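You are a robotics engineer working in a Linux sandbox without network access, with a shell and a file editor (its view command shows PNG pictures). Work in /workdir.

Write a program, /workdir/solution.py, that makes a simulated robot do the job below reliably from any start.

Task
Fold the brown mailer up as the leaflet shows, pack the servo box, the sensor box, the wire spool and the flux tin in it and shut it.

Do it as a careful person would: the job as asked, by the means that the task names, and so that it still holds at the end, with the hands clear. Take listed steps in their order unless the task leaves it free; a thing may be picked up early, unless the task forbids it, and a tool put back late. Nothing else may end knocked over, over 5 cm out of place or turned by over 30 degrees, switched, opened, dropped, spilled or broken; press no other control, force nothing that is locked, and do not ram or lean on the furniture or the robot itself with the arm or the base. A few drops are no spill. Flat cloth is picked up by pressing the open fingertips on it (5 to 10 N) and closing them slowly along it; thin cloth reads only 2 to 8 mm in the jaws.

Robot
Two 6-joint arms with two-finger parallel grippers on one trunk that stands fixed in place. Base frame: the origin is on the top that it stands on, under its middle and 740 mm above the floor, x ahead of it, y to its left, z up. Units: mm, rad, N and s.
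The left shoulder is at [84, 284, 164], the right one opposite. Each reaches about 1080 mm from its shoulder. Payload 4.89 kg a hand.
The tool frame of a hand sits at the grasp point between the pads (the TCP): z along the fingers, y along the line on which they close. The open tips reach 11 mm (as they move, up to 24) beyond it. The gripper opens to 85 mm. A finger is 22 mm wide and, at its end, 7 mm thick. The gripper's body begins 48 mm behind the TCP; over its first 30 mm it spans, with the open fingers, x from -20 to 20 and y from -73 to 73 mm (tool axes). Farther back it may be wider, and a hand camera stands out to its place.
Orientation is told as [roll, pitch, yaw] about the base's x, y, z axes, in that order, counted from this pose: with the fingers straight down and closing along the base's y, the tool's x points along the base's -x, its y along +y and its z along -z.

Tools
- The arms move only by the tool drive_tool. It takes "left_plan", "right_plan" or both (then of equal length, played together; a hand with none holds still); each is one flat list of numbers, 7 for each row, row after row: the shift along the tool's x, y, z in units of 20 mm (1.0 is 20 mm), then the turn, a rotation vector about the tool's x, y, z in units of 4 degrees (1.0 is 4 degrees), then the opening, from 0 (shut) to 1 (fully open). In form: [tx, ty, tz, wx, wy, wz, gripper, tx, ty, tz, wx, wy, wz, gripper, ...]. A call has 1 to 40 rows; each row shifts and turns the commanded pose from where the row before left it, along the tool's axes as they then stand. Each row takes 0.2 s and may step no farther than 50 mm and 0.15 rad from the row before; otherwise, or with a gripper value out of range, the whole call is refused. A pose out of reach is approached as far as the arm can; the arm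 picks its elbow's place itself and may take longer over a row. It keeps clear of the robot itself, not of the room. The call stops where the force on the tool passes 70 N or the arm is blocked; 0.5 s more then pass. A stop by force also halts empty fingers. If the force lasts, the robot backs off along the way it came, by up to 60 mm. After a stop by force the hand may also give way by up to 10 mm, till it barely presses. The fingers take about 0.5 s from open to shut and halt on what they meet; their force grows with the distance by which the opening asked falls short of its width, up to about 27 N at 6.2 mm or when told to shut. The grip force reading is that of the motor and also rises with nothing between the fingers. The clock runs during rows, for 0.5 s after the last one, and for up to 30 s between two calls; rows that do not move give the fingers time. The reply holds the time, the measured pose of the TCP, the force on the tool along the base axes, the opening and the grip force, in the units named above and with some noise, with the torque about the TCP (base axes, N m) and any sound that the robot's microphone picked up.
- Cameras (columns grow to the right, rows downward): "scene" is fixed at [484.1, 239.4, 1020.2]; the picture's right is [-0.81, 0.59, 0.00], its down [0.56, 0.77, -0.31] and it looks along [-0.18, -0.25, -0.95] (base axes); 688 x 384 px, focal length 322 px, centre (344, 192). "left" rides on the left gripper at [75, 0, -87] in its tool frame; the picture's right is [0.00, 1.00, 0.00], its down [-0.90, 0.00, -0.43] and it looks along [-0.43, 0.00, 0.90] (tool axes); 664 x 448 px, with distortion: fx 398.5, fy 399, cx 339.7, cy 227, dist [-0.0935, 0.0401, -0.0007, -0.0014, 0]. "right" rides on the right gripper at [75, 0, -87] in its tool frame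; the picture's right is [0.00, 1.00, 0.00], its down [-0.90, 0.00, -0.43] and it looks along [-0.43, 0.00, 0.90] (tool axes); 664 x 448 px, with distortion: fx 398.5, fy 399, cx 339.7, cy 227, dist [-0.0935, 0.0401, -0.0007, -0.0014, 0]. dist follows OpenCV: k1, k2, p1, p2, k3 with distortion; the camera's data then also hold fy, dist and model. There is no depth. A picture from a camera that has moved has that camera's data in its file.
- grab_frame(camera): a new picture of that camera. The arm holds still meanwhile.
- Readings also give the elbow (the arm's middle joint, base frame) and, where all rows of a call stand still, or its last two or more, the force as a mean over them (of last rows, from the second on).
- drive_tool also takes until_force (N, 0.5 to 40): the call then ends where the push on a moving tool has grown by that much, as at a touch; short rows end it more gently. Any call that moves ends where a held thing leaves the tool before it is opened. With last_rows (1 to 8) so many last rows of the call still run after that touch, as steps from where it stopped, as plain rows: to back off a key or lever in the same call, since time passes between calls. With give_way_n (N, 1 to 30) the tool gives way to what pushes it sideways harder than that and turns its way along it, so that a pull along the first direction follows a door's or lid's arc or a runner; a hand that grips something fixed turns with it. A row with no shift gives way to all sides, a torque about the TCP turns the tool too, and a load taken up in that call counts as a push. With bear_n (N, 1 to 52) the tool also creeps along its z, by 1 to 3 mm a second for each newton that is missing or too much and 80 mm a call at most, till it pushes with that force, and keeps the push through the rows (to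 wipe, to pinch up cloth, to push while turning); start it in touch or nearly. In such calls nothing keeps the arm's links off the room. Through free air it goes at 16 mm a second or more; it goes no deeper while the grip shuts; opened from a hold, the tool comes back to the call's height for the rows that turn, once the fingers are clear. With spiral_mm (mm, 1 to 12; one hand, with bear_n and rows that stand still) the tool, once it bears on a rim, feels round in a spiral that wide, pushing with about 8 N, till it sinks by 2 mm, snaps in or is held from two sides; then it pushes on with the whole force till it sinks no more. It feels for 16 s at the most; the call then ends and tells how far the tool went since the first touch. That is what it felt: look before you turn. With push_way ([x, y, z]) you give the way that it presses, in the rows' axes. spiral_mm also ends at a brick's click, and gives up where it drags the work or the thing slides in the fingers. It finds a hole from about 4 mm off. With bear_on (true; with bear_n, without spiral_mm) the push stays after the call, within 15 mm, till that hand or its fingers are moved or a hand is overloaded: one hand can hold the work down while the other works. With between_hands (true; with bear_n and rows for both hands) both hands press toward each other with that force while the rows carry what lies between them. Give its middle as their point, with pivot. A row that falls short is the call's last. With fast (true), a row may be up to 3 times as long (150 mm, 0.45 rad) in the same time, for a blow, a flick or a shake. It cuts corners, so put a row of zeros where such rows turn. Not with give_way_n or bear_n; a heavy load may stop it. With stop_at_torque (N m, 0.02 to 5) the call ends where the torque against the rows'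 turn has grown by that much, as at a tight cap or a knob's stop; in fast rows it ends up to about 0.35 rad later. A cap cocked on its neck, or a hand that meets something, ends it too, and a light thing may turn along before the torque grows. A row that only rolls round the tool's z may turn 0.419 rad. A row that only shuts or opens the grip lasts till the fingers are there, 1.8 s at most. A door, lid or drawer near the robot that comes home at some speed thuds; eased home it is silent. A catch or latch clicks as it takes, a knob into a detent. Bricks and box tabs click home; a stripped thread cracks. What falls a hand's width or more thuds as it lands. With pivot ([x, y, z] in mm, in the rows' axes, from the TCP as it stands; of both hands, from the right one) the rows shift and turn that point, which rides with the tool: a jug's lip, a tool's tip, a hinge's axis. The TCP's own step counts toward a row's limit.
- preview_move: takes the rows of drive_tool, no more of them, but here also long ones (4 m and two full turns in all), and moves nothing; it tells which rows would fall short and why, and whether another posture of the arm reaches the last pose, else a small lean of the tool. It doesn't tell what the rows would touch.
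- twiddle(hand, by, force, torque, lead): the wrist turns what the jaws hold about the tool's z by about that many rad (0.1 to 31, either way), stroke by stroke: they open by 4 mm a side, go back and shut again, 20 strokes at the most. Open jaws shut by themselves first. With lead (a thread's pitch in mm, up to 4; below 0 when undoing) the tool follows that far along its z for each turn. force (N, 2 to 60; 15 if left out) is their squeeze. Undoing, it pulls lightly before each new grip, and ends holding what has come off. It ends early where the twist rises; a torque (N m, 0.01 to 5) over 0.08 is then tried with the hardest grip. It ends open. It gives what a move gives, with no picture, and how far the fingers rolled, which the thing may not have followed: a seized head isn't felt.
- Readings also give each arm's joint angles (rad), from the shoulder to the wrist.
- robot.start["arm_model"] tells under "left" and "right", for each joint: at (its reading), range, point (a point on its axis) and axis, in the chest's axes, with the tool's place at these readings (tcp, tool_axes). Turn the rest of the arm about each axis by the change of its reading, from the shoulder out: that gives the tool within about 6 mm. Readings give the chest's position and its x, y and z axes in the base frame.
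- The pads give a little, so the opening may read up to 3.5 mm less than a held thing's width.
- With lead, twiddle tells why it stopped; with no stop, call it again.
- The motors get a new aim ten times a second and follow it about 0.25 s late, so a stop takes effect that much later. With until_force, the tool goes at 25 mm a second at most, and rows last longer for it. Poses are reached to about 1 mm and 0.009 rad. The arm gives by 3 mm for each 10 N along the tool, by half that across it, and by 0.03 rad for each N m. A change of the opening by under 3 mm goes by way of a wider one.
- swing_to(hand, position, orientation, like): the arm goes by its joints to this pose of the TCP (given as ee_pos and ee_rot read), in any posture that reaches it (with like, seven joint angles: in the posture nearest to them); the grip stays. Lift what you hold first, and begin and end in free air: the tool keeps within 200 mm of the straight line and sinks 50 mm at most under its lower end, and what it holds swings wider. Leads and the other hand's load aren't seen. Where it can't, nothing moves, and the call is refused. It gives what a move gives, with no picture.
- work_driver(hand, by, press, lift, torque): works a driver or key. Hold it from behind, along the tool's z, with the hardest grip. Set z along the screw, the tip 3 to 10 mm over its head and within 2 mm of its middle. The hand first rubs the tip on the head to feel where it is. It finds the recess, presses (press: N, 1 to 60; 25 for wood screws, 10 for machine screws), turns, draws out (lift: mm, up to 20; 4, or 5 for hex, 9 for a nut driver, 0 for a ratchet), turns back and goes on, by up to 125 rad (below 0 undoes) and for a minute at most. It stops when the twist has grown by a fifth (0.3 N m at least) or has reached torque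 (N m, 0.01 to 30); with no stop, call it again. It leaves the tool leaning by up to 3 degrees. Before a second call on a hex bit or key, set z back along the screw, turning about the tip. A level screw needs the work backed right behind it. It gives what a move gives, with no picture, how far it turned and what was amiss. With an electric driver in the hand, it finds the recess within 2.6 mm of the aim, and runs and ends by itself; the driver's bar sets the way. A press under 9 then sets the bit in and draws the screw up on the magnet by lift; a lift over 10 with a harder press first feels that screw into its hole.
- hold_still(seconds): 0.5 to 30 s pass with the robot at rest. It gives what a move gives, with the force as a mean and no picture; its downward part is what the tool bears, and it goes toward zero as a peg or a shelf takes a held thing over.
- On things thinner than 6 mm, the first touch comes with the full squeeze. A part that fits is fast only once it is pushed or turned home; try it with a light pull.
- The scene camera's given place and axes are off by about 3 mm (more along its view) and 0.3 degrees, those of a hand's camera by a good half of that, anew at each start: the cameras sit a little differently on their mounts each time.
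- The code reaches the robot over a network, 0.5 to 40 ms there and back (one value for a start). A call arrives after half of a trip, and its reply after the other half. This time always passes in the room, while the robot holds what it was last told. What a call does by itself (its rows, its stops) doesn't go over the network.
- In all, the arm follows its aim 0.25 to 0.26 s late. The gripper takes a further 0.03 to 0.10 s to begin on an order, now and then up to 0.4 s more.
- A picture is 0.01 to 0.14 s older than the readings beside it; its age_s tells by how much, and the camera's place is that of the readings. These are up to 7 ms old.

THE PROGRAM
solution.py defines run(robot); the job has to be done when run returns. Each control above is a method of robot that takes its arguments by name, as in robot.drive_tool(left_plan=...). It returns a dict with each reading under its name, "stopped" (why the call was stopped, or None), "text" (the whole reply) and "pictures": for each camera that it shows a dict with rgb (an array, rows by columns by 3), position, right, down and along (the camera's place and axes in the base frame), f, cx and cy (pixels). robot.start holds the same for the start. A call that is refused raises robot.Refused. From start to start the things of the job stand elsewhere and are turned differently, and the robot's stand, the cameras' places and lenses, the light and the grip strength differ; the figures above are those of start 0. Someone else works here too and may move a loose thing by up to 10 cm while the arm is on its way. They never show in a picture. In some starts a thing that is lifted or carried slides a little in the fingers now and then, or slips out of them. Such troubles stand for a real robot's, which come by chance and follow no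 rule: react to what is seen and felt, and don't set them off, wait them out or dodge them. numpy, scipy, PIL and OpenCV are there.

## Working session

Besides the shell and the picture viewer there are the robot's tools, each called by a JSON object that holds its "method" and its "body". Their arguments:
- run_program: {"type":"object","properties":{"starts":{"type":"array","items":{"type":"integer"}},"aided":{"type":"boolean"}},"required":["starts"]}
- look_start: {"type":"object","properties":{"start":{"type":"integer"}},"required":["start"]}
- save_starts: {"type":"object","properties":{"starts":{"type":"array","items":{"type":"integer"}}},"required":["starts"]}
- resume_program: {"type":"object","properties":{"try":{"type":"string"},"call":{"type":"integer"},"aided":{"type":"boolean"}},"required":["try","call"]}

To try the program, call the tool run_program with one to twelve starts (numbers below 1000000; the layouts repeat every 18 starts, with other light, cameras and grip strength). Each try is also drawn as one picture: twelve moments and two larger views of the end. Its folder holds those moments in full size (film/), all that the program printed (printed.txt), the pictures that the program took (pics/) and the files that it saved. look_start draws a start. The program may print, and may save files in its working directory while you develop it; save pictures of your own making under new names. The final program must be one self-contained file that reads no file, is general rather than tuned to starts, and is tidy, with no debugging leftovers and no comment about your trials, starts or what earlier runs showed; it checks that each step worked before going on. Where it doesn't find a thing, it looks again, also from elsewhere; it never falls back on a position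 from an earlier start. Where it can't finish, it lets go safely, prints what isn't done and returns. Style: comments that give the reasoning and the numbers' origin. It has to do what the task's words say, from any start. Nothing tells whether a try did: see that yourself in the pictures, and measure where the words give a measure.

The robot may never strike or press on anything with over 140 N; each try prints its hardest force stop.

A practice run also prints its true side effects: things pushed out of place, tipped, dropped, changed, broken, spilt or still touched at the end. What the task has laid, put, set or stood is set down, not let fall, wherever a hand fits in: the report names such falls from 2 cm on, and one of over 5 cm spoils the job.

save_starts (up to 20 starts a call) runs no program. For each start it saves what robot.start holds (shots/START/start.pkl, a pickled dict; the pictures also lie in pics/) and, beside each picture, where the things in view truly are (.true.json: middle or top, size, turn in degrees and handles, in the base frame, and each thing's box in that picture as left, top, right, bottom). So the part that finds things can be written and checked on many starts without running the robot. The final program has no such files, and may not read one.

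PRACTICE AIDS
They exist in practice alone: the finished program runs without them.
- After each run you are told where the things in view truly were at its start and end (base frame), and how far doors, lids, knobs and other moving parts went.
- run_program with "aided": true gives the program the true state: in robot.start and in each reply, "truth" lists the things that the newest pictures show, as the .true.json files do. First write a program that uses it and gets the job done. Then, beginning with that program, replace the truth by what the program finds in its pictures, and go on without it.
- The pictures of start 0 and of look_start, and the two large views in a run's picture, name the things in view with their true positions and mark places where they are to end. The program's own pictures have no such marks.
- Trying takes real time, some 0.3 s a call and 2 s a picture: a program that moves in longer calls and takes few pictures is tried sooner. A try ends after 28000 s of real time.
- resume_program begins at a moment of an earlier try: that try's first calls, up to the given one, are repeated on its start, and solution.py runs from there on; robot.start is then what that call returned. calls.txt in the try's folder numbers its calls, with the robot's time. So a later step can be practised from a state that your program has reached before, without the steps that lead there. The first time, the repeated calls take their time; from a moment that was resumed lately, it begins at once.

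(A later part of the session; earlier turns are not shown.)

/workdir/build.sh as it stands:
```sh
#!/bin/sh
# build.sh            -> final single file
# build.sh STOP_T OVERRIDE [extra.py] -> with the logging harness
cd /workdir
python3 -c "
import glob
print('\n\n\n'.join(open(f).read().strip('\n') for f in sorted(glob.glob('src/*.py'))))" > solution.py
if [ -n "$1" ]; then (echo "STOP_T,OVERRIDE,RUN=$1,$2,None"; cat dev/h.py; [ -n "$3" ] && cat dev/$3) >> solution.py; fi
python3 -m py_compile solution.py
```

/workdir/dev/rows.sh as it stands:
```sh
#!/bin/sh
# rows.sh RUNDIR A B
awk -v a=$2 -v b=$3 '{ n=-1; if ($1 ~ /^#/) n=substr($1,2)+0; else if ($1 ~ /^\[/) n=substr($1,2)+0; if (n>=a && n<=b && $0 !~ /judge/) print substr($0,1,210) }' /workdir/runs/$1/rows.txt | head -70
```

```bash
cd /workdir && ./build.sh && cp solution.py dev/solution_064.py && rm -rf dev/src_064 && cp -r src dev/src_064 && awk 'length>130' solution.py | wc -l; python3 /tmp/unused.py; dev/rows.sh 063_start116 592 650 | grep "^ #" | cut -c1-130
```

```text
0
never loaded ['_', 'run']
doubt {'axes', 'hand'}
doubt {'axes', 'hand'}
lines 3281 >130: 0 >140: 0 max 130
87 '    return turn(np.c' '' '' --------------------- the arms
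232 '    return gaps.min(' '' '' ------------------- the mailer
410 '        return (p - ' '' '' ---------------- keeping clear
603 '    return (route.by' '' '' ---------------------- driving
720 '        return self.' '' '' --------------------- pictures
818 '        return view' '' '' ------------- finding the room
969 '            for x, y' '' '' ----------- fitting the mailer
1296 '                    ' '' '' ----------- the things to pack
1406 '            Thing("f' '' '' ------------------------ moves
2046 '    return np.where(' '' '' ------------- choosing a place
2147 '        return self.' '' '' ---------------- getting about
2262 '        return self.' '' '' ---------------------- looking
2541 '        raise Troubl' '' '' ---------------------- working
2991 '                self' '' '' ---------------------- the job
[]
 #593 r t1327 [ 41.8 107.7 194.1] F [0.1 0.2 0. ] w48.8  H [-0.6  0.3  0.1] [ 0.4 -0.1] 0   
 #594 r t1328 [ 41.5 107.8 208.4] F [ 0.3 -0.2 -0.9] w48.8  H [0.3 0.1 0. ] [ 0.4 -0.1] 0   
 #595 r t1329 [ 42.8 109.4 298.6] F [-0.8 -0.2  0.6] w48.8  H [ 0.1 -0.6 -0.1] [ 0.4 -0.1] 0   
 #596 l t1331 [-99.3 156.2 406.4] F [ 0.3 -0.6  0.1] w0.0  H [-0.4 -0.2  0.7] [ 0.4 -0.1] 0   
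 #597 r t1338 [-151.8   -1.6  159.1] F [ 0.2  0.1 -0.1] w64.5  H [ 0.4 -0.4  0.2] [ 0.4 -0.1] 0   
 #600 r t1340 [-105.8   -1.6   80.8] F [ 0.9 -0.2 -0.6] w64.5  H [ 0.4  0.5 -0.8] [0.4 0.2] 0   
 #601 r t1342 [-106.6   -1.5   73.4] F [0.2 0.2 1.1] w64.5  H [0.9 0.2 0.2] [0.4 0.2] 0   
 #602 r t1343 [-106.6   -1.1   72.9] F [-0.2 -1.5  9.5] w64.9  H [-0.3  0.6 -0.3] [0.4 0.2] 0   
 #603 r t1344 [-105.2   -0.2   71.9] F [-4.4 -3.2 25.7] w66.9  H [-0.7  0.2  0.2] [0.4 0.2] 0   
 #604 r t1346 [-104.9   -0.    71.4] F [-4.5 -4.5 33.8] w68.1  H [ 0.2 -0.4  0.4] [0.4 0.2] 0   
 #605 l t1354 [  2.6 110.1 307.9] F [-0.2  0.  -0.4] w48.4  H [-2.9 -5.  32.9] [1.4 0.6] 0   
 #606 l t1356 [ 14.6 108.1 295. ] F [-0.  -0.  -0.4] w48.4  H [-3.9 -4.1 34. ] [1.4 0.6] 0   
 #609 l t1358 [-21.1 108.6 196.3] F [-0.1 -0.1  0.4] w48.4  H [-2.9 -4.5 33. ] [0.8 0. ] 0   
 #610 l t1360 [-21.1 108.6 196.3] F [-0.3 -0.1  0. ] w2.8 lid=-20 tuck=24 H [-3.  -3.9 33.5] [0.8 0. ] 0   
 #611 l t1365 [-21.7  71.2 168.6] F [ 2.7 -0.6  1.5] w2.8 lid=-18 tuck=100 H [-3.5 -3.8 33.3] [0.4 1. ] 0   
 #612 l t1374 [-21.2  71.4 168.4] F [ 2.2 -0.3  1.9] w2.8  H [-2.9 -3.9 31.8] [0.4 1. ] 0   
 #613 l t1376 [-21.3  86.6 190.5] F [ 1.  -0.6  0.2] w3.5 tuck=58 H [-3.2 -4.1 31.8] [0.4 1. ] 0   
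 #614 l t1377 [-21.4  86.7 190.9] F [ 0.3 -0.1 -0. ] w23.9 tuck=58 H [-2.9 -3.  31.2] [0.4 1. ] 0   
 #615 l t1379 [  9.   37.5 260.6] F [-0.2  0.   0. ] w23.9 back=84 H [-3.4 -3.1 31.8] [0.4 1. ] 0   
 #616 l t1381 [ 11.4  44.2 366.5] F [-0.   0.   0.3] w23.9  H [-2.7 -4.1 32.6] [1.3 1.3] 0   
 #618 r t1386 [-107.9   -1.8   73.6] F [-0.1 -0.3  0.2] w63.6 be-=89 H [ 1.   0.2 -0.8] [-1.1  0.7] -0  stopped in row 5 (right ha
 #619 r t1387 [-107.4   -1.    80.1] F [-0.4 -0.7 -0.7] w63.6  H [-0.2  0.7 -0.6] [-1.1  0.7] -0   
 #620 r t1388 [-153.7   -1.   159. ] F [-0.4  0.5  0.4] w63.6  H [-1.1 -0.1 -0.6] [-1.1  0.7] -0   
 #621 r t1390 [-298.3 -122.   349.1] F [0.8 0.3 0. ] w63.6 be+=89 H [-0.3  0.2  0.3] [-1.1  0.7] -0   
 #622 l t1396 [-27.9 -56.  151.1] F [ 0.3 -0.3 -0.1] w25.9  H [-1.   0.6  0.4] [-1.1  0.7] -0   
 #625 l t1398 [-27.3 -55.6  66.4] F [ 0.2 -0.1 -0.3] w25.9  H [ 0.3  1.1 -0.7] [1.1 1.8] -0   
 #626 l t1399 [-28.4 -56.   50.9] F [-0.4 -0.3  0.1] w25.9  H [ 0.3  0.2 -0.2] [1.1 1.8] -0   
 #627 l t1401 [-28.4 -56.   51. ] F [0.1 0.1 0.4] w2.8  H [-0.5  0.4 -1. ] [1.5 0.8] -0   
 #628 l t1408 [281.2  38.7  53.4] F [-1.2  0.5  3.5] w2.8  H [-0.7  0.8  0.7] [251.2 -17.5] 180   
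 #629 l t1409 [280.9  38.8  53.3] F [-0.9  0.8  5. ] w2.8  H [-0.2  0.5  0.2] [250.3 -17.8] 180   
 #630 l t1410 [-28.2 -58.   51.2] F [0.4 0.1 0.8] w25.8  H [-0.9 -0.1 -0.1] [ 1.5 -1.6] -0   
 #631 l t1412 [-28.5 -57.9  66.3] F [-0.4  0.3 -1. ] w25.8  H [-0.2  0.6 -0.1] [ 1.5 -1.6] -0   
 #632 l t1413 [-27.5 -57.5 150.1] F [-0.6 -0.1  0.2] w25.8 lid=-19 H [0.4 0.9 0.7] [ 1.5 -1.6] -0   
 #633 l t1420 [150.6  -0.2 159.1] F [ 0.1  0.1 -0.1] w64.3  H [ 0.  -0.3 -0.1] [ 1.5 -1.6] -0   
 #636 l t1421 [107.   -1.   81.2] F [ 0.2 -0.9  0.1] w64.3  H [-0.1  0.2  0. ] [ 0.1 -0.5] -0   
 #637 l t1423 [107.3  -0.9  73.1] F [ 0.2 -0.5  0.9] w64.3 be+=89 H [0.7 0.2 0.5] [ 0.1 -0.5] -0   
 #638 l t1424 [106.1  -0.   73.2] F [ 0.4 -0.2  6.2] w64.4  H [-0.   0.3 -0.2] [-0.8 -0.9] -0   
 #639 l t1426 [104.7  -0.4  72.4] F [ 5.3 -0.3 18.5] w66.5  H [ 0.2 -0.2 -0.4] [-0.8 -0.9] -0   
 #640 l t1428 [104.3   0.   71.6] F [ 9.5 -1.7 26.6] w68.1 fe+=91 be+=90 H [-0.1  0.2  0.1] [-0.8 -0.9] -0   
 #641 l t1429 [104.2   0.2  71.4] F [11.1 -1.8 32.1] w68.1  H [ 0.2 -0.1  0.5] [-0.8 -0.9] -0   
 #642 r t1434 [-11.  127.8 284.1] F [-0.2  0.6 -0.4] w45.5  H [10.9 -1.  32.2] [-1.2  0. ] -0   
 #645 r t1437 [  0.8 128.  225.8] F [ 0.7 -0.1  0.7] w45.5  H [ 8.8 -1.6 33.1] [0.3 0.6] -0   
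 #646 r t1445 [ -3.6 -19.3 115.1] F [ 1.  -1.3  2.2] w47.1 lid=61 tuck=107 H [ 7.8 -1.6 31.6] [-0.6  0.3] -0   
 #647 r t1446 [ -3.7 -19.3 115.1] F [ 2.6 -1.8  2.2] w47.1  H [ 7.3 -2.  32. ] [-0.6  0.3] -0   
 #648 r t1449 [ -7.  -32.   92.3] F [-0.3 -1.   2.4] w47.1 lid=76 tuck=105 H [ 7.1 -1.6 32.2] [-0.6  0.3] -0   
 #649 r t1451 [  4.6 -53.6 104. ] F [-0.4  0.5 -0.1] w45.3 lid=74 tuck=97 H [ 7.4 -1.1 31.7] [-1.   1.2] -0   
 #650 r t1454 [  3.8 -60.6  70.3] F [0.4 0.  3.4] w45.9 lid=96 tuck=82 H [ 6.1 -1.1 31.2] [-1.   1.2] -0   
```

{"method": "run_program", "body": {"starts": [107,113,114,115,117,120,125,133]}}

```text
start 107: the program ran to its end; ended at 1133 s after 550 calls; force stops 0; side effects: none; picture: runs/064_start107/film.png
truly, at the start (base frame, mm): brown mailer middle [253.0, -73.0, 2.0], turned 103.0 degrees; brown mailer inside top [249.0, -74.0, 3.0], turned 103.0 degrees; sensor box middle [266.0, 209.0, 17.0], turned -93.0 degrees; wire spool middle [151.0, 203.0, 17.0], turned -87.0 degrees; flux tin middle [261.0, 299.0, 17.0], turned -67.0 degrees; packing board middle [208.0, 251.0, 4.0], turned -87.0 degrees; brown mailer right inner wall middle [212.0, 109.0, 2.0], turned to 0.0 degrees (shut 90.0, open 0.0); brown mailer front wall middle [336.0, -54.0, 2.0], turned to 0.0 degrees (shut 90.0, open 0.0); brown mailer right front ear middle [310.0, 58.0, 2.0], turned to -0.0 degrees (shut 90.0, open 0.0); brown mailer right wall top middle [219.0, 78.0, 2.0], turned to 0.0 degrees (shut 90.0, open 0.0); brown mailer left front ear middle [361.0, -166.0, 2.0], turned to -0.0 degrees (shut 90.0, open 0.0); brown mailer right outer wall middle [226.0, 47.0, 2.0], turned to -0.0 degrees (shut 90.0, open 0.0)
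truly, at the end (base frame, mm): brown mailer middle [229.0, -118.0, 2.0], turned -26.0 degrees; brown mailer right wall top middle [310.0, -158.0, 59.0], turned to 91.7 degrees (shut 90.0, open 0.0); brown mailer lid middle [229.0, -118.0, 57.0], turned to 91.1 degrees (shut 90.0, open 0.0); brown mailer left wall top middle [148.0, -78.0, 60.0], turned to 90.7 degrees (shut 90.0, open 0.0); brown mailer right lid wing middle [302.0, -154.0, 36.0], turned to 94.3 degrees (shut 90.0, open 0.0); brown mailer right outer wall middle [313.0, -160.0, 31.0], turned to 89.5 degrees (shut 90.0, open 0.0); brown mailer right inner wall middle [307.0, -156.0, 31.0], turned to 87.6 degrees (shut 90.0, open 0.0); brown mailer front wall middle [204.0, -169.0, 30.0], turned to 89.0 degrees (shut 90.0, open 0.0); brown mailer tuck flap middle [205.0, -167.0, 29.0], turned to 88.5 degrees (shut 90.0, open 0.0); brown mailer left lid wing middle [157.0, -82.0, 36.0], turned to 93.8 degrees (shut 90.0, open 0.0); brown mailer back wall middle [254.0, -68.0, 31.0], turned to 91.3 degrees (shut 90.0, open 0.0); brown mailer left inner wall middle [152.0, -80.0, 31.0], turned to 88.5 degrees (shut 90.0, open 0.0); brown mailer left outer wall middle [145.0, -77.0, 31.0], turned to 89.5 degrees (shut 90.0, open 0.0)
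truly, parts that move: brown mailer right inner wall turns from 90 (shut) to 0 (open) degrees: 0 at the start, -0.1 to 109.5 on the way, 87.6 at the end; brown mailer front wall turns from 90 (shut) to 0 (open) degrees: 0 at the start, 0 to 145.4 on the way, 89 at the end; brown mailer right front ear turns from 90 (shut) to 0 (open) degrees: -0 at the start, -25.4 to 152.5 on the way, 89.5 at the end; brown mailer right wall top turns from 90 (shut) to 0 (open) degrees: 0 at the start, -0.1 to 98.8 on the way, 91.7 at the end; brown mailer left front ear turns from 90 (shut) to 0 (open) degrees: -0 at the start, -25.4 to 150.8 on the way, 89.5 at the end; brown mailer right outer wall turns from 90 (shut) to 0 (open) degrees: -0 at the start, -0 to 90.2 on the way, 89.5 at the end; brown mailer back wall turns from 90 (shut) to 0 (open) degrees: -0 at the start, -0 to 139.5 on the way, 91.3 at the end; brown mailer right back ear turns from 90 (shut) to 0 (open) degrees: 0 at the start, -9.6 to 146.8 on the way, 89.5 at the end
start the front wall
fold the front wall
start the tuck flap
raise the back wall
fold the back wall
fold the left back ear
fold the left front ear
fold the right back ear
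fold the right front ear
raise the right side
roll the right side in
raise the left side
roll the left side in
pack the servo box
pack the sensor box
pack the wire spool
pack the flux tin
fold the left wing
fold the right wing
bend the tuck flap
tuck the lid in
see that the lid stays down
The mailer is folded, packed and shut.

start 113: the program ran to its end; ended at 1146 s after 561 calls; force stops 0; side effects: none; picture: runs/064_start113/film.png
truly, at the start (base frame, mm): brown mailer middle [302.0, -85.0, 2.0], turned 62.0 degrees; servo box middle [219.0, 314.0, 17.0], turned -6.0 degrees; brown mailer inside top [298.0, -83.0, 3.0], turned 62.0 degrees; sensor box middle [327.0, 413.0, 17.0], turned -16.0 degrees; wire spool middle [307.0, 299.0, 17.0], turned -10.0 degrees; flux tin middle [238.0, 428.0, 17.0], turned 10.0 degrees; packing board middle [273.0, 366.0, 4.0], turned -10.0 degrees; brown mailer right wall top middle [375.0, 51.0, 2.0], turned to 0.0 degrees (shut 90.0, open 0.0); brown mailer right inner wall middle [390.0, 79.0, 2.0], turned to 0.0 degrees (shut 90.0, open 0.0); brown mailer right outer wall middle [360.0, 23.0, 2.0], turned to -0.0 degrees (shut 90.0, open 0.0); brown mailer right front ear middle [430.0, -24.0, 2.0], turned to -0.0 degrees (shut 90.0, open 0.0); brown mailer right back ear middle [282.0, 56.0, 2.0], turned to 0.0 degrees (shut 90.0, open 0.0); brown mailer front wall middle [377.0, -125.0, 2.0], turned to 0.0 degrees (shut 90.0, open 0.0); brown mailer back wall middle [226.0, -45.0, 2.0], turned to -0.0 degrees (shut 90.0, open 0.0); brown mailer right lid wing middle [201.0, 86.0, 2.0], turned to 0.0 degrees (shut 90.0, open 0.0); brown mailer lid middle [153.0, -5.0, 2.0], turned to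 -0.0 degrees (shut 90.0, open 0.0)
truly, at the end (base frame, mm): brown mailer middle [248.0, -83.0, 2.0], turned -108.0 degrees; brown mailer right wall top middle [219.0, -168.0, 59.0], turned to 93.5 degrees (shut 90.0, open 0.0); brown mailer right lid wing middle [225.0, -160.0, 36.0], turned to 93.2 degrees (shut 90.0, open 0.0); brown mailer right outer wall middle [218.0, -171.0, 31.0], turned to 89.5 degrees (shut 90.0, open 0.0); brown mailer right inner wall middle [220.0, -164.0, 31.0], turned to 85.8 degrees (shut 90.0, open 0.0); brown mailer front wall middle [194.0, -65.0, 30.0], turned to 90.3 degrees (shut 90.0, open 0.0); brown mailer lid middle [251.0, -84.0, 57.0], turned to 93.9 degrees (shut 90.0, open 0.0); brown mailer tuck flap middle [198.0, -66.0, 29.0], turned to 85.4 degrees (shut 90.0, open 0.0); brown mailer left wall top middle [276.0, 3.0, 60.0], turned to 90.9 degrees (shut 90.0, open 0.0); brown mailer back wall middle [302.0, -101.0, 31.0], turned to 88.5 degrees (shut 90.0, open 0.0); brown mailer left lid wing middle [276.0, -6.0, 36.0], turned to 92.1 degrees (shut 90.0, open 0.0); brown mailer left inner wall middle [275.0, -1.0, 31.0], turned to 88.4 degrees (shut 90.0, open 0.0); brown mailer left outer wall middle [277.0, 6.0, 31.0], turned to 89.5 degrees (shut 90.0, open 0.0); mailer leaflet middle [-194.0, -38.0, 133.0], turned 91.0 degrees
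truly, parts that move: brown mailer right wall top turns from 90 (shut) to 0 (open) degrees: 0 at the start, -0.1 to 99.2 on the way, 93.5 at the end; brown mailer right inner wall turns from 90 (shut) to 0 (open) degrees: 0 at the start, 0 to 99.1 on the way, 85.8 at the end; brown mailer right outer wall turns from 90 (shut) to 0 (open) degrees: -0 at the start, -0 to 90.3 on the way, 89.5 at the end; brown mailer right front ear turns from 90 (shut) to 0 (open) degrees: -0 at the start, -27.9 to 150.4 on the way, 89.5 at the end; brown mailer right back ear turns from 90 (shut) to 0 (open) degrees: 0 at the start, -17.3 to 150 on the way, 89.5 at the end; brown mailer front wall turns from 90 (shut) to 0 (open) degrees: 0 at the start, 0 to 146.4 on the way, 90.3 at the end; brown mailer back wall turns from 90 (shut) to 0 (open) degrees: -0 at the start, -0.1 to 142.5 on the way, 88.5 at the end; brown mailer right lid wing turns from 90 (shut) to 0 (open) degrees: 0 at the start, 0 to 156.8 on the way, 93.2 at the end
start the front wall
fold the front wall
start the tuck flap
raise the back wall
fold the back wall
fold the right back ear
fold the right front ear
fold the left front ear
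fold the left back ear
raise the left side
roll the left side in
raise the right side
roll the right side in
pack the servo box
pack the sensor box
pack the wire spool
pack the flux tin
fold the right wing
fold the left wing
bend the tuck flap
tuck the lid in
see that the lid stays down
The mailer is folded, packed and shut.

start 114: the program ran to its end; ended at 1196 s after 591 calls; force stops 1, the hardest at 70 N; side effects: none; picture: runs/064_start114/film.png
truly, at the start (base frame, mm): brown mailer middle [213.0, -89.0, 2.0], turned 70.0 degrees; servo box middle [183.0, 296.0, 17.0], turned -7.0 degrees; brown mailer inside top [209.0, -88.0, 3.0], turned 70.0 degrees; sensor box middle [293.0, 392.0, 17.0], turned -17.0 degrees; wire spool middle [271.0, 279.0, 17.0], turned -11.0 degrees; flux tin middle [205.0, 409.0, 17.0], turned 9.0 degrees; brown mailer right front ear middle [332.0, -11.0, 2.0], turned to -0.0 degrees (shut 90.0, open 0.0); packing board middle [238.0, 346.0, 4.0], turned -11.0 degrees; brown mailer right inner wall middle [278.0, 85.0, 2.0], turned to 0.0 degrees (shut 90.0, open 0.0); brown mailer right wall top middle [267.0, 56.0, 2.0], turned to 0.0 degrees (shut 90.0, open 0.0); brown mailer right outer wall middle [256.0, 25.0, 2.0], turned to -0.0 degrees (shut 90.0, open 0.0); brown mailer front wall middle [293.0, -119.0, 2.0], turned to 0.0 degrees (shut 90.0, open 0.0); brown mailer right back ear middle [174.0, 47.0, 2.0], turned to 0.0 degrees (shut 90.0, open 0.0); brown mailer left front ear middle [252.0, -226.0, 2.0], turned to -0.0 degrees (shut 90.0, open 0.0); brown mailer back wall middle [133.0, -60.0, 2.0], turned to -0.0 degrees (shut 90.0, open 0.0)
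truly, at the end (base frame, mm): brown mailer lid middle [192.0, -97.0, 57.0], turned to 95.1 degrees (shut 90.0, open 0.0); brown mailer right wall top middle [259.0, -37.0, 59.0], turned to 92.0 degrees (shut 90.0, open 0.0); brown mailer front wall middle [234.0, -140.0, 30.0], turned to 90.0 degrees (shut 90.0, open 0.0); brown mailer tuck flap middle [231.0, -137.0, 29.0], turned to 84.0 degrees (shut 90.0, open 0.0); brown mailer left wall top middle [131.0, -163.0, 60.0], turned to 90.0 degrees (shut 90.0, open 0.0); brown mailer right outer wall middle [261.0, -34.0, 31.0], turned to 89.5 degrees (shut 90.0, open 0.0); brown mailer right inner wall middle [256.0, -39.0, 31.0], turned to 87.3 degrees (shut 90.0, open 0.0); brown mailer right lid wing middle [249.0, -40.0, 36.0], turned to 93.2 degrees (shut 90.0, open 0.0); brown mailer back wall middle [154.0, -59.0, 31.0], turned to 87.2 degrees (shut 90.0, open 0.0); brown mailer left lid wing middle [134.0, -154.0, 36.0], turned to 92.6 degrees (shut 90.0, open 0.0); brown mailer right back ear middle [236.0, -13.0, 30.0], turned to 89.5 degrees (shut 90.0, open 0.0); brown mailer left inner wall middle [133.0, -161.0, 31.0], turned to 89.2 degrees (shut 90.0, open 0.0); brown mailer left back ear middle [107.0, -140.0, 30.0], turned to 89.5 degrees (shut 90.0, open 0.0); brown mailer left outer wall middle [128.0, -166.0, 31.0], turned to 89.5 degrees (shut 90.0, open 0.0)
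truly, parts that move: brown mailer right front ear turns from 90 (shut) to 0 (open) degrees: -0 at the start, -25 to 152.6 on the way, 89.5 at the end; brown mailer right inner wall turns from 90 (shut) to 0 (open) degrees: 0 at the start, -0.1 to 108.7 on the way, 87.3 at the end; brown mailer right wall top turns from 90 (shut) to 0 (open) degrees: 0 at the start, -0.1 to 98.4 on the way, 92 at the end; brown mailer right outer wall turns from 90 (shut) to 0 (open) degrees: -0 at the start, -0 to 90.4 on the way, 89.5 at the end; brown mailer front wall turns from 90 (shut) to 0 (open) degrees: 0 at the start, 0 to 145.3 on the way, 90 at the end; brown mailer right back ear turns from 90 (shut) to 0 (open) degrees: 0 at the start, -10.7 to 151.4 on the way, 89.5 at the end; brown mailer left front ear turns from 90 (shut) to 0 (open) degrees: -0 at the start, -25 to 147.9 on the way, 89.5 at the end; brown mailer back wall turns from 90 (shut) to 0 (open) degrees: -0 at the start, -0.1 to 140 on the way, 87.2 at the end
start the front wall
fold the front wall
start the tuck flap
(the right arm was stopped: stopped in row 6 (right hand): the force on the tool passed its limit at 70 N (the readings are from after the stop); the commanded pose is now the measured one)
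start the tuck flap
raise the back wall
fold the back wall
fold the left back ear
fold the left front ear
fold the right back ear
fold the right front ear
raise the right side
roll the right side in
raise the left side
roll the left side in
pack the servo box
pack the sensor box
pack the wire spool
pack the flux tin
fold the right wing
fold the left wing
bend the tuck flap
tuck the lid in
see that the lid stays down
The mailer is folded, packed and shut.

start 115: the program ran to its end; ended at 1165 s after 570 calls; force stops 0; side effects: none; picture: runs/064_start115/film.png
truly, at the start (base frame, mm): brown mailer middle [212.0, -92.0, 2.0], turned 62.0 degrees; servo box middle [186.0, 205.0, 17.0], turned 103.0 degrees; brown mailer inside top [209.0, -90.0, 3.0], turned 62.0 degrees; sensor box middle [59.0, 276.0, 17.0], turned 93.0 degrees; wire spool middle [172.0, 294.0, 17.0], turned 99.0 degrees; flux tin middle [73.0, 187.0, 17.0], turned 119.0 degrees; brown mailer right front ear middle [340.0, -29.0, 2.0], turned to -0.0 degrees (shut 90.0, open 0.0); brown mailer right inner wall middle [298.0, 74.0, 2.0], turned to 0.0 degrees (shut 90.0, open 0.0); brown mailer right wall top middle [284.0, 46.0, 2.0], turned to 0.0 degrees (shut 90.0, open 0.0); brown mailer right outer wall middle [269.0, 17.0, 2.0], turned to -0.0 degrees (shut 90.0, open 0.0); packing board middle [120.0, 240.0, 4.0], turned 99.0 degrees; brown mailer front wall middle [288.0, -131.0, 2.0], turned to 0.0 degrees (shut 90.0, open 0.0); brown mailer right back ear middle [191.0, 49.0, 2.0], turned to 0.0 degrees (shut 90.0, open 0.0); brown mailer back wall middle [136.0, -52.0, 2.0], turned to -0.0 degrees (shut 90.0, open 0.0); brown mailer right lid wing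 middle [109.0, 79.0, 2.0], turned to 0.0 degrees (shut 90.0, open 0.0)
truly, at the end (base frame, mm): brown mailer middle [227.0, -145.0, 2.0], turned 21.0 degrees; brown mailer right wall top middle [311.0, -113.0, 59.0], turned to 92.6 degrees (shut 90.0, open 0.0); brown mailer right lid wing middle [300.0, -112.0, 36.0], turned to 93.4 degrees (shut 90.0, open 0.0); brown mailer lid middle [225.0, -141.0, 57.0], turned to 95.1 degrees (shut 90.0, open 0.0); brown mailer right back ear middle [299.0, -82.0, 30.0], turned to 89.5 degrees (shut 90.0, open 0.0); brown mailer right outer wall middle [314.0, -112.0, 31.0], turned to 89.5 degrees (shut 90.0, open 0.0); brown mailer right inner wall middle [307.0, -114.0, 31.0], turned to 86.7 degrees (shut 90.0, open 0.0); brown mailer right front ear middle [322.0, -142.0, 29.0], turned to 89.5 degrees (shut 90.0, open 0.0); brown mailer back wall middle [206.0, -92.0, 31.0], turned to 87.3 degrees (shut 90.0, open 0.0); brown mailer left wall top middle [142.0, -178.0, 60.0], turned to 90.5 degrees (shut 90.0, open 0.0); brown mailer tuck flap middle [245.0, -194.0, 29.0], turned to 84.0 degrees (shut 90.0, open 0.0); brown mailer front wall middle [247.0, -198.0, 30.0], turned to 89.8 degrees (shut 90.0, open 0.0); brown mailer left lid wing middle [150.0, -171.0, 36.0], turned to 93.2 degrees (shut 90.0, open 0.0); brown mailer left outer wall middle [139.0, -179.0, 31.0], turned to 89.5 degrees (shut 90.0, open 0.0); brown mailer left inner wall middle [146.0, -177.0, 31.0], turned to 88.8 degrees (shut 90.0, open 0.0); brown mailer left back ear middle [131.0, -148.0, 30.0], turned to 89.5 degrees (shut 90.0, open 0.0)
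truly, parts that move: brown mailer right front ear turns from 90 (shut) to 0 (open) degrees: -0 at the start, -27.9 to 146.1 on the way, 89.5 at the end; brown mailer right inner wall turns from 90 (shut) to 0 (open) degrees: 0 at the start, 0 to 99.1 on the way, 86.7 at the end; brown mailer right wall top turns from 90 (shut) to 0 (open) degrees: 0 at the start, 0 to 99 on the way, 92.6 at the end; brown mailer right outer wall turns from 90 (shut) to 0 (open) degrees: -0 at the start, -0 to 90.4 on the way, 89.5 at the end; brown mailer front wall turns from 90 (shut) to 0 (open) degrees: 0 at the start, 0 to 146.6 on the way, 89.8 at the end; brown mailer right back ear turns from 90 (shut) to 0 (open) degrees: 0 at the start, -9.9 to 137.2 on the way, 89.5 at the end; brown mailer back wall turns from 90 (shut) to 0 (open) degrees: -0 at the start, -0.1 to 139.6 on the way, 87.3 at the end; brown mailer right lid wing turns from 90 (shut) to 0 (open) degrees: 0 at the start, 0 to 157.5 on the way, 93.4 at the end
start the front wall
fold the front wall
start the tuck flap
raise the back wall
fold the back wall
fold the left back ear
fold the left front ear
fold the right back ear
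fold the right front ear
raise the right side
roll the right side in
raise the left side
roll the left side in
pack the servo box
(the servo box is not in the fingers)
pack the sensor box
pack the wire spool
pack the flux tin
fold the left wing
fold the right wing
bend the tuck flap
tuck the lid in
see that the lid stays down
The mailer is folded, packed and shut.

start 117: the program ran to its end; ended at 1221 s after 593 calls; force stops 0; side effects: none; picture: runs/064_start117/film.png
truly, at the start (base frame, mm): brown mailer middle [252.0, -144.0, 2.0], turned 57.0 degrees; servo box middle [146.0, 192.0, 17.0], turned 101.0 degrees; brown mailer inside top [249.0, -142.0, 3.0], turned 57.0 degrees; sensor box middle [21.0, 267.0, 17.0], turned 91.0 degrees; wire spool middle [135.0, 281.0, 17.0], turned 97.0 degrees; flux tin middle [32.0, 177.0, 17.0], turned 117.0 degrees; brown mailer right front ear middle [385.0, -93.0, 2.0], turned to -0.0 degrees (shut 90.0, open 0.0); brown mailer right inner wall middle [353.0, 13.0, 2.0], turned to 0.0 degrees (shut 90.0, open 0.0); brown mailer right wall top middle [336.0, -14.0, 2.0], turned to 0.0 degrees (shut 90.0, open 0.0); brown mailer right outer wall middle [319.0, -41.0, 2.0], turned to -0.0 degrees (shut 90.0, open 0.0); brown mailer front wall middle [324.0, -190.0, 2.0], turned to 0.0 degrees (shut 90.0, open 0.0); brown mailer right back ear middle [244.0, -2.0, 2.0], turned to 0.0 degrees (shut 90.0, open 0.0); packing board middle [81.0, 229.0, 4.0], turned 97.0 degrees
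truly, at the end (base frame, mm): brown mailer middle [263.0, 10.0, 2.0], turned -120.0 degrees; brown mailer lid middle [266.0, 8.0, 57.0], turned to 95.1 degrees (shut 90.0, open 0.0); brown mailer front wall middle [213.0, 38.0, 30.0], turned to 89.6 degrees (shut 90.0, open 0.0); brown mailer tuck flap middle [218.0, 36.0, 29.0], turned to 84.0 degrees (shut 90.0, open 0.0); brown mailer left wall top middle [308.0, 88.0, 59.0], turned to 92.4 degrees (shut 90.0, open 0.0); brown mailer right wall top middle [217.0, -68.0, 60.0], turned to 89.5 degrees (shut 90.0, open 0.0); brown mailer left lid wing middle [307.0, 78.0, 36.0], turned to 92.6 degrees (shut 90.0, open 0.0); brown mailer left inner wall middle [306.0, 85.0, 31.0], turned to 86.9 degrees (shut 90.0, open 0.0); brown mailer right lid wing middle [226.0, -62.0, 36.0], turned to 92.9 degrees (shut 90.0, open 0.0); brown mailer left outer wall middle [310.0, 91.0, 31.0], turned to 89.5 degrees (shut 90.0, open 0.0); brown mailer right inner wall middle [219.0, -65.0, 31.0], turned to 89.8 degrees (shut 90.0, open 0.0); brown mailer right outer wall middle [216.0, -71.0, 31.0], turned to 89.5 degrees (shut 90.0, open 0.0); brown mailer left back ear middle [336.0, 71.0, 30.0], turned to 89.5 degrees (shut 90.0, open 0.0); brown mailer back wall middle [313.0, -19.0, 31.0], turned to 87.3 degrees (shut 90.0, open 0.0); brown mailer right back ear middle [246.0, -85.0, 30.0], turned to 89.5 degrees (shut 90.0, open 0.0); packing board middle [81.0, 229.0, 4.0], turned 97.0 degrees
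truly, parts that move: brown mailer right front ear turns from 90 (shut) to 0 (open) degrees: -0 at the start, -27.9 to 149.3 on the way, 89.5 at the end; brown mailer right inner wall turns from 90 (shut) to 0 (open) degrees: 0 at the start, 0 to 107.4 on the way, 89.8 at the end; brown mailer right wall top turns from 90 (shut) to 0 (open) degrees: 0 at the start, 0 to 99.1 on the way, 89.5 at the end; brown mailer right outer wall turns from 90 (shut) to 0 (open) degrees: -0 at the start, -0 to 90.3 on the way, 89.5 at the end; brown mailer front wall turns from 90 (shut) to 0 (open) degrees: 0 at the start, 0 to 146.9 on the way, 89.6 at the end; brown mailer right back ear turns from 90 (shut) to 0 (open) degrees: 0 at the start, -18 to 152.7 on the way, 89.5 at the end; brown mailer right lid wing turns from 90 (shut) to 0 (open) degrees: 0 at the start, 0 to 156.8 on the way, 92.9 at the end; brown mailer lid turns from 90 (shut) to 0 (open) degrees: -0 at the start, -52.3 to 95.1 on the way, 95.1 at the end
start the front wall
fold the front wall
start the tuck flap
raise the back wall
fold the back wall
fold the left back ear
fold the left front ear
fold the right back ear
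fold the right front ear
raise the right side
roll the right side in
raise the left side
(the mailer does not look as it did)
roll the left side in
pack the servo box
pack the sensor box
pack the wire spool
(the wire spool is not in the fingers)
pack the flux tin
(the flux tin does not show where it was)
fold the right wing
fold the left wing
bend the tuck flap
tuck the lid in
see that the lid stays down
The mailer is folded, packed and shut.

start 120: the program ran to its end; ended at 1254 s after 601 calls; force stops 0; side effects: none; picture: runs/064_start120/film.png
truly, at the start (base frame, mm): brown mailer middle [200.0, -107.0, 2.0], turned 127.0 degrees; servo box middle [203.0, 317.0, 17.0], turned -96.0 degrees; brown mailer inside top [197.0, -110.0, 3.0], turned 127.0 degrees; sensor box middle [302.0, 209.0, 17.0], turned -106.0 degrees; wire spool middle [188.0, 228.0, 17.0], turned -100.0 degrees; flux tin middle [317.0, 298.0, 17.0], turned -80.0 degrees; packing board middle [255.0, 263.0, 4.0], turned -100.0 degrees; brown mailer front wall middle [268.0, -56.0, 2.0], turned to 0.0 degrees (shut 90.0, open 0.0); brown mailer left front ear middle [337.0, -148.0, 2.0], turned to -0.0 degrees (shut 90.0, open 0.0); brown mailer right front ear middle [199.0, 35.0, 2.0], turned to -0.0 degrees (shut 90.0, open 0.0); brown mailer left outer wall middle [274.0, -205.0, 2.0], turned to -0.0 degrees (shut 90.0, open 0.0); brown mailer left wall top middle [293.0, -231.0, 2.0], turned to 0.0 degrees (shut 90.0, open 0.0); brown mailer left inner wall middle [313.0, -256.0, 2.0], turned to 0.0 degrees (shut 90.0, open 0.0); brown mailer right outer wall middle [127.0, -9.0, 2.0], turned to -0.0 degrees (shut 90.0, open 0.0); brown mailer right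 wall top middle [107.0, 17.0, 2.0], turned to 0.0 degrees (shut 90.0, open 0.0)
truly, at the end (base frame, mm): brown mailer right wall top middle [318.0, -243.0, 59.0], turned to 91.3 degrees (shut 90.0, open 0.0); brown mailer right outer wall middle [319.0, -246.0, 31.0], turned to 89.5 degrees (shut 90.0, open 0.0); brown mailer right lid wing middle [319.0, -233.0, 36.0], turned to 94.8 degrees (shut 90.0, open 0.0); brown mailer right back ear middle [350.0, -237.0, 30.0], turned to 89.5 degrees (shut 90.0, open 0.0); brown mailer right inner wall middle [317.0, -239.0, 31.0], turned to 88.0 degrees (shut 90.0, open 0.0); brown mailer lid middle [303.0, -154.0, 57.0], turned to 93.8 degrees (shut 90.0, open 0.0); brown mailer left wall top middle [282.0, -66.0, 60.0], turned to 89.9 degrees (shut 90.0, open 0.0); brown mailer back wall middle [356.0, -143.0, 31.0], turned to 88.5 degrees (shut 90.0, open 0.0); brown mailer left lid wing middle [287.0, -76.0, 36.0], turned to 94.7 degrees (shut 90.0, open 0.0); brown mailer left back ear middle [314.0, -60.0, 30.0], turned to 89.5 degrees (shut 90.0, open 0.0); brown mailer left inner wall middle [283.0, -70.0, 31.0], turned to 89.4 degrees (shut 90.0, open 0.0); brown mailer tuck flap middle [249.0, -165.0, 29.0], turned to 85.4 degrees (shut 90.0, open 0.0); brown mailer left outer wall middle [281.0, -63.0, 31.0], turned to 89.5 degrees (shut 90.0, open 0.0); brown mailer front wall middle [244.0, -166.0, 30.0], turned to 89.5 degrees (shut 90.0, open 0.0)
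truly, parts that move: brown mailer front wall turns from 90 (shut) to 0 (open) degrees: 0 at the start, 0 to 148.5 on the way, 89.5 at the end; brown mailer left front ear turns from 90 (shut) to 0 (open) degrees: -0 at the start, -34.9 to 148.8 on the way, 89.5 at the end; brown mailer right front ear turns from 90 (shut) to 0 (open) degrees: -0 at the start, -34.9 to 148.5 on the way, 89.5 at the end; brown mailer left outer wall turns from 90 (shut) to 0 (open) degrees: -0 at the start, -0 to 90.3 on the way, 89.5 at the end; brown mailer left wall top turns from 90 (shut) to 0 (open) degrees: 0 at the start, 0 to 99 on the way, 89.9 at the end; brown mailer left inner wall turns from 90 (shut) to 0 (open) degrees: 0 at the start, 0 to 109.2 on the way, 89.4 at the end; brown mailer right outer wall turns from 90 (shut) to 0 (open) degrees: -0 at the start, -0 to 90.4 on the way, 89.5 at the end; brown mailer right wall top turns from 90 (shut) to 0 (open) degrees: 0 at the start, 0 to 99.1 on the way, 91.3 at the end
start the front wall
fold the front wall
start the tuck flap
raise the back wall
fold the back wall
fold the left back ear
fold the left front ear
fold the right back ear
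fold the right front ear
raise the right side
roll the right side in
raise the left side
roll the left side in
pack the servo box
pack the sensor box
pack the wire spool
(the left arm was stopped: stopped in row 3 (left hand): the held thing left the tool; the commanded pose is now the measured one)
pack the flux tin
fold the left wing
fold the right wing
bend the tuck flap
tuck the lid in
see that the lid stays down
The mailer is folded, packed and shut.

start 125: the program ran to its end; ended at 1554 s after 753 calls; force stops 0; side effects: wire spool was dropped, not set down; wire spool was let fall 9 cm into its place; picture: runs/064_start125/film.png
truly, at the start (base frame, mm): brown mailer middle [253.0, -73.0, 2.0], turned 103.0 degrees; servo box middle [146.0, 293.0, 17.0], turned -83.0 degrees; brown mailer inside top [249.0, -74.0, 3.0], turned 103.0 degrees; sensor box middle [266.0, 209.0, 17.0], turned -93.0 degrees; wire spool middle [151.0, 203.0, 17.0], turned -87.0 degrees; flux tin middle [261.0, 299.0, 17.0], turned -67.0 degrees; brown mailer front wall middle [336.0, -54.0, 2.0], turned to 0.0 degrees (shut 90.0, open 0.0); packing board middle [208.0, 251.0, 4.0], turned -87.0 degrees; brown mailer left front ear middle [361.0, -166.0, 2.0], turned to -0.0 degrees (shut 90.0, open 0.0); brown mailer right front ear middle [310.0, 58.0, 2.0], turned to -0.0 degrees (shut 90.0, open 0.0); brown mailer left outer wall middle [281.0, -192.0, 2.0], turned to -0.0 degrees (shut 90.0, open 0.0); brown mailer right outer wall middle [226.0, 47.0, 2.0], turned to -0.0 degrees (shut 90.0, open 0.0); brown mailer right inner wall middle [212.0, 109.0, 2.0], turned to 0.0 degrees (shut 90.0, open 0.0); brown mailer left wall top middle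 [288.0, -224.0, 2.0], turned to 0.0 degrees (shut 90.0, open 0.0); brown mailer right wall top middle [219.0, 78.0, 2.0], turned to 0.0 degrees (shut 90.0, open 0.0); brown mailer left inner wall middle [295.0, -255.0, 2.0], turned to 0.0 degrees (shut 90.0, open 0.0)
truly, at the end (base frame, mm): brown mailer middle [231.0, -69.0, 2.0], turned 151.0 degrees; servo box middle [240.0, -52.0, 12.0], turned -29.0 degrees; brown mailer inside top [229.0, -73.0, 3.0], turned 151.0 degrees; sensor box middle [220.0, -89.0, 12.0], turned 151.0 degrees; wire spool middle [224.0, 29.0, 9.0], turned 50.0 degrees; packing board middle [208.0, 251.0, 4.0], turned -87.0 degrees; brown mailer front wall middle [259.0, -20.0, 30.0], turned to 89.8 degrees (shut 90.0, open 0.0); brown mailer left lid wing middle [279.0, -194.0, 109.0], turned to 0.1 degrees (shut 90.0, open 0.0); brown mailer right wall top middle [152.0, -25.0, 60.0], turned to 89.5 degrees (shut 90.0, open 0.0); brown mailer tuck flap middle [176.0, -167.0, 182.0], turned to 21.6 degrees (shut 90.0, open 0.0)
truly, parts that move: brown mailer front wall turns from 90 (shut) to 0 (open) degrees: 0 at the start, 0 to 147.6 on the way, 89.8 at the end; brown mailer left front ear turns from 90 (shut) to 0 (open) degrees: -0 at the start, -30.9 to 150.4 on the way, 89.5 at the end; brown mailer right front ear turns from 90 (shut) to 0 (open) degrees: -0 at the start, -30.9 to 149.2 on the way, 89.5 at the end; brown mailer left outer wall turns from 90 (shut) to 0 (open) degrees: -0 at the start, -0 to 90.3 on the way, 89.5 at the end; brown mailer right outer wall turns from 90 (shut) to 0 (open) degrees: -0 at the start, -0 to 90.4 on the way, 89.5 at the end; brown mailer right inner wall turns from 90 (shut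) to 0 (open) degrees: 0 at the start, 0 to 107.4 on the way, 89.8 at the end; brown mailer left wall top turns from 90 (shut) to 0 (open) degrees: 0 at the start, 0 to 99 on the way, 90 at the end; brown mailer right wall top turns from 90 (shut) to 0 (open) degrees: 0 at the start, 0 to 99 on the way, 89.5 at the end
start the front wall
(the mailer does not look as it did)
fold the front wall
start the tuck flap
raise the back wall
fold the back wall
fold the left back ear
fold the left front ear
fold the right back ear
fold the right front ear
raise the right side
roll the right side in
raise the left side
roll the left side in
pack the servo box
(a finger came down on the servo box)
pack the sensor box
pack the wire spool
(the right arm was stopped: stopped in row 3 (right hand): the held thing left the tool; the commanded pose is now the measured one)
(the right arm was stopped: stopped in row 8 (right hand): the held thing left the tool; the commanded pose is now the measured one)
(the wire spool was not found)
(the wire spool was not found)
(the wire spool was not found)
(the wire spool was not found)
(the wire spool was not found)
(the wire spool was not found)
(the wire spool was not found)
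(the wire spool was not found)
(the wire spool was not found)
(the wire spool was not found)
Not finished: the wire spool does not get to its place.
Not packed: wire spool, flux tin
The mailer is not known to be shut.

start 133: the program ran to its end; ended at 1174 s after 575 calls; force stops 0; side effects: none; picture: runs/064_start133/film.png
truly, at the start (base frame, mm): brown mailer middle [212.0, -92.0, 2.0], turned 62.0 degrees; servo box middle [186.0, 205.0, 17.0], turned 103.0 degrees; brown mailer inside top [209.0, -90.0, 3.0], turned 62.0 degrees; wire spool middle [172.0, 294.0, 17.0], turned 99.0 degrees; flux tin middle [73.0, 187.0, 17.0], turned 119.0 degrees; brown mailer right front ear middle [340.0, -29.0, 2.0], turned to -0.0 degrees (shut 90.0, open 0.0); brown mailer right inner wall middle [298.0, 74.0, 2.0], turned to 0.0 degrees (shut 90.0, open 0.0); brown mailer right wall top middle [284.0, 46.0, 2.0], turned to 0.0 degrees (shut 90.0, open 0.0); brown mailer right outer wall middle [269.0, 17.0, 2.0], turned to -0.0 degrees (shut 90.0, open 0.0); brown mailer front wall middle [288.0, -131.0, 2.0], turned to 0.0 degrees (shut 90.0, open 0.0); packing board middle [120.0, 240.0, 4.0], turned 99.0 degrees; brown mailer right back ear middle [191.0, 49.0, 2.0], turned to 0.0 degrees (shut 90.0, open 0.0); brown mailer back wall middle [136.0, -52.0, 2.0], turned to -0.0 degrees (shut 90.0, open 0.0); brown mailer left front ear middle [234.0, -232.0, 2.0], turned to -0.0 degrees (shut 90.0, open 0.0); brown mailer right lid wing middle [109.0, 79.0, 2.0], turned to 0.0 degrees (shut 90.0, open 0.0)
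truly, at the end (base frame, mm): brown mailer middle [217.0, -120.0, 2.0], turned 45.0 degrees; brown mailer right wall top middle [282.0, -57.0, 60.0], turned to 90.0 degrees (shut 90.0, open 0.0); brown mailer lid middle [214.0, -117.0, 57.0], turned to 95.7 degrees (shut 90.0, open 0.0); brown mailer front wall middle [257.0, -161.0, 30.0], turned to 89.5 degrees (shut 90.0, open 0.0); brown mailer right outer wall middle [284.0, -54.0, 31.0], turned to 89.5 degrees (shut 90.0, open 0.0); brown mailer right lid wing middle [271.0, -61.0, 36.0], turned to 96.2 degrees (shut 90.0, open 0.0); brown mailer right inner wall middle [279.0, -59.0, 31.0], turned to 89.3 degrees (shut 90.0, open 0.0); brown mailer tuck flap middle [254.0, -157.0, 29.0], turned to 83.3 degrees (shut 90.0, open 0.0); brown mailer left wall top middle [153.0, -184.0, 59.0], turned to 92.2 degrees (shut 90.0, open 0.0); brown mailer right back ear middle [258.0, -33.0, 31.0], turned to 89.5 degrees (shut 90.0, open 0.0); brown mailer back wall middle [177.0, -79.0, 31.0], turned to 86.7 degrees (shut 90.0, open 0.0); brown mailer left lid wing middle [156.0, -174.0, 36.0], turned to 92.3 degrees (shut 90.0, open 0.0); brown mailer left inner wall middle [156.0, -181.0, 31.0], turned to 87.1 degrees (shut 90.0, open 0.0); brown mailer left back ear middle [130.0, -160.0, 31.0], turned to 89.5 degrees (shut 90.0, open 0.0); brown mailer left outer wall middle [151.0, -186.0, 31.0], turned to 89.5 degrees (shut 90.0, open 0.0)
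truly, parts that move: brown mailer right front ear turns from 90 (shut) to 0 (open) degrees: -0 at the start, -28.9 to 148.4 on the way, 89.5 at the end; brown mailer right inner wall turns from 90 (shut) to 0 (open) degrees: 0 at the start, 0 to 108.9 on the way, 89.3 at the end; brown mailer right wall top turns from 90 (shut) to 0 (open) degrees: 0 at the start, 0 to 98.7 on the way, 90 at the end; brown mailer right outer wall turns from 90 (shut) to 0 (open) degrees: -0 at the start, -0 to 90.4 on the way, 89.5 at the end; brown mailer front wall turns from 90 (shut) to 0 (open) degrees: 0 at the start, 0 to 147.2 on the way, 89.5 at the end; brown mailer right back ear turns from 90 (shut) to 0 (open) degrees: 0 at the start, -12.6 to 148.2 on the way, 89.5 at the end; brown mailer back wall turns from 90 (shut) to 0 (open) degrees: -0 at the start, -0 to 140.9 on the way, 86.7 at the end; brown mailer left front ear turns from 90 (shut) to 0 (open) degrees: -0 at the start, -28.9 to 151.4 on the way, 89.5 at the end
start the front wall
fold the front wall
start the tuck flap
raise the back wall
fold the back wall
fold the right back ear
fold the right front ear
fold the left back ear
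fold the left front ear
raise the left side
roll the left side in
raise the right side
roll the right side in
pack the servo box
pack the sensor box
pack the wire spool
pack the flux tin
(the flux tin does not show where it was)
fold the right wing
fold the left wing
bend the tuck flap
tuck the lid in
see that the lid stays down
The mailer is folded, packed and shut.
```

```bash
cd /workdir; d=runs/064_start125; ls $d $d/film; ls $d/pics | grep png | sort -n | tr '\n' ' '; sed -n '380,470p' $d/calls.txt | awk '{printf "%s:%s:%s ", $1,$2,substr($4,1,4)}'; cat dev/sheet.py
```

```text
runs/064_start125:
calls.txt
film
film.png
pics
printed.txt
solution.py

runs/064_start125/film:
00_0s.png
01_55s.png
02_110s.png
03_174s.png
04_292s.png
05_458s.png
06_729s.png
07_936s.png
08_1062s.png
09_1188s.png
10_1366s.png
11_1554s.png
000_left.png 000_right.png 000_scene.png 002_left.png 005_right.png 008_right.png 009_scene.png 013_left.png 016_left.png 019_left.png 023_right.png 025_right.png 028_right.png 031_right.png 040_left.png 056_left.png 059_left.png 065_right.png 067_right.png 076_left.png 087_left.png 094_left.png 108_left.png 117_right.png 129_right.png 135_left.png 149_left.png 159_right.png 170_right.png 176_left.png 188_left.png 197_right.png 208_right.png 213_right.png 220_left.png 229_left.png 231_left.png 233_left.png 242_left.png 251_right.png 258_left.png 267_left.png 272_right.png 278_left.png 287_left.png 289_left.png 301_left.png 306_right.png 314_left.png 317_left.png 319_left.png 321_left.png 349_left.png 354_left.png 365_left.png 371_right.png 384_right.png 386_right.png 413_right.png 416_left.png 419_right.png 425_left.png 427_right.png 431_right.png 438_right.png 447_right.png 450_right.png 457_right.png 464_right.png 467_right.png 474_left.png 477_right.png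 481_right.png 492_right.png 494_left.png 496_left.png 498_right.png 499_scene.png 501_left.png 503_left.png 505_right.png 507_right.png 509_left.png 512_right.png 514_right.png 516_left.png 518_right.png 520_right.png 522_left.png 524_left.png 527_left.png 529_left.png 530_scene.png 532_left.png 534_left.png 537_right.png 539_right.png 541_right.png 543_right.png 545_right.png 547_left.png 549_right.png 551_right.png 557_right.png 559_left.png 561_left.png 563_right.png 564_scene.png 566_left.png 568_left.png 570_right.png 572_right.png 574_left.png 576_right.png 578_right.png 580_left.png 582_right.png 584_right.png 586_left.png 588_left.png 590_left.png 592_left.png 593_scene.png 595_left.png 597_left.png 600_right.png 602_right.png 604_right.png 606_right.png 608_right.png 610_left.png 612_right.png 614_right.png 620_right.png 622_left.png 624_left.png 626_right.png 627_scene.png 629_left.png 631_left.png 633_right.png 635_right.png 637_right.png 639_right.png 641_right.png 643_left.png 645_right.png 647_right.png 649_left.png 651_left.png 653_left.png 655_left.png 656_scene.png 658_left.png 660_left.png 662_right.png 664_right.png 666_right.png 668_right.png 670_right.png 672_left.png 674_right.png 676_right.png 681_right.png 683_left.png 686_left.png 688_right.png 689_scene.png 691_left.png 693_left.png 695_right.png 697_right.png 699_left.png 702_right.png 704_right.png 706_left.png 708_right.png 710_right.png 712_left.png 714_left.png 716_left.png 718_left.png 719_scene.png 721_left.png 723_left.png 726_right.png 728_right.png 730_right.png 732_right.png 734_right.png 736_left.png 738_right.png 740_right.png 745_right.png 747_left.png 749_left.png 752_right.png 753_scene.png 755_left.png 757_left.png 759_right.png 761_right.png 763_left.png 766_right.png 768_right.png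 770_left.png 772_right.png 774_right.png 776_left.png 778_left.png 780_left.png 782_left.png 783_scene.png 785_left.png 787_left.png 790_right.png 792_right.png 794_right.png 796_right.png 798_right.png 800_left.png 802_right.png 804_right.png 380:827.9:grab 381:829.6:driv 382:831.2:driv 383:834.5:driv 384:834.5:grab 385:835.7:driv 386:837.8:driv 387:839.3:driv 388:840.2:driv 389:841.4:driv 390:844.1:driv 391:844.1:grab 392:845.3:driv 393:848.4:driv 394:849.9:driv 395:850.6:driv 396:851.9:driv 397:852.8:driv 398:855.0:driv 399:855.0:grab 400:856.4:driv 401:859.3:driv 402:859.3:grab 403:860.5:driv 404:862.6:driv 405:864.1:driv 406:865.0:driv 407:866.2:driv 408:870.5:driv 409:870.5:grab 410:871.7:driv 411:874.8:driv 412:876.2:driv 413:877.5:driv 414:878.4:driv 415:880.4:driv 416:880.4:grab 417:882.1:driv 418:884.6:driv 419:884.6:grab 420:885.8:driv 421:887.9:driv 422:889.4:driv 423:890.5:driv 424:892.2:driv 425:894.9:driv 426:894.9:grab 427:898.6:driv 428:898.6:grab 429:900.5:driv 430:902.4:driv 431:905.0:driv 432:905.0:grab 433:906.1:driv 434:908.3:driv 435:909.8:driv 436:910.7:driv 437:911.8:driv 438:913.9:driv 439:918.4:driv 440:922.5:driv 441:923.2:driv 442:926.5:driv 443:926.5:grab 444:928.6:driv 445:928.6:grab 446:933.5:driv 447:933.5:grab 448:936.4:driv 449:936.4:grab 450:936.5:grab 451:938.4:driv 452:938.5:grab 453:942.3:driv 454:942.4:grab 455:946.0:driv 456:946.0:grab 457:950.5:driv 458:950.5:grab 459:954.4:driv 460:954.4:grab 461:963.8:driv 462:965.1:driv 463:965.1:grab 464:967.1:driv 465:967.1:grab 466:970.0:driv 467:970.0:grab 468:976.6:driv 469:976.6:grab 470:980.6:driv # sheet.py RUN : for each start the last picture that shows all four things, and the last picture
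import sys,glob,json
exec(open('/workdir/dev/solution_059.py').read())
from PIL import Image,ImageDraw
tiles=[]
for d in sorted(glob.glob('/workdir/runs/%s_start*'%sys.argv[1])):
    fs=[f for f in sorted(glob.glob(d+'/pics/*.png')) if 'scene' not in f]
    def load(f):
        j=json.load(open(f[:-3]+'json')); j['rgb']=np.array(Image.open(f).convert('RGB')); return j,View(j,np.zeros((1,3)),np.ones(1),'left',[])
    best=(-1,None,None)
    for f in fs[::-1][:45]:
        j,v=load(f); r=[t.sought(v,lambda p:CARD) for t in things_to_pack()]; n=sum(min(x[0],.5) for x in r)
        if n>best[0]: best=(n,f,r)
        if n>=2: break
    n,f,r=best; j,v=load(f); c=np.r_[np.mean([x[1][:2] for x in r if x[0]>.3],0),20]
    def crop(f,c,txt):
        j,v=load(f); u=v.project(c) if c is not None else np.array([340,170]); h=int(v.focal[0]*135/length(v.eye-c)) if c is not None else 200
        im=Image.open(f).convert('RGB').crop((u[0]-h,u[1]-h,u[0]+h,u[1]+h)).resize((260,260)); ImageDraw.Draw(im).text((3,3),txt,fill='yellow'); return im
    tiles.append((crop(f,c,d.split('_')[-1]+' '+f.split('/')[-1]),crop(fs[-1],None,fs[-1].split('/')[-1])))
    print(d,f.split('/')[-1],[round(float(x[0]),2) for x in r])
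W=6; S=Image.new('RGB',(260*min(W,len(tiles)),520*((len(tiles)+W-1)//W)))
for i,(a,b) in enumerate(tiles): S.paste(a,(260*(i%W),520*(i//W))); S.paste(b,(260*(i%W),520*(i//W)+260))
S.save('/tmp/sheet.png')
```

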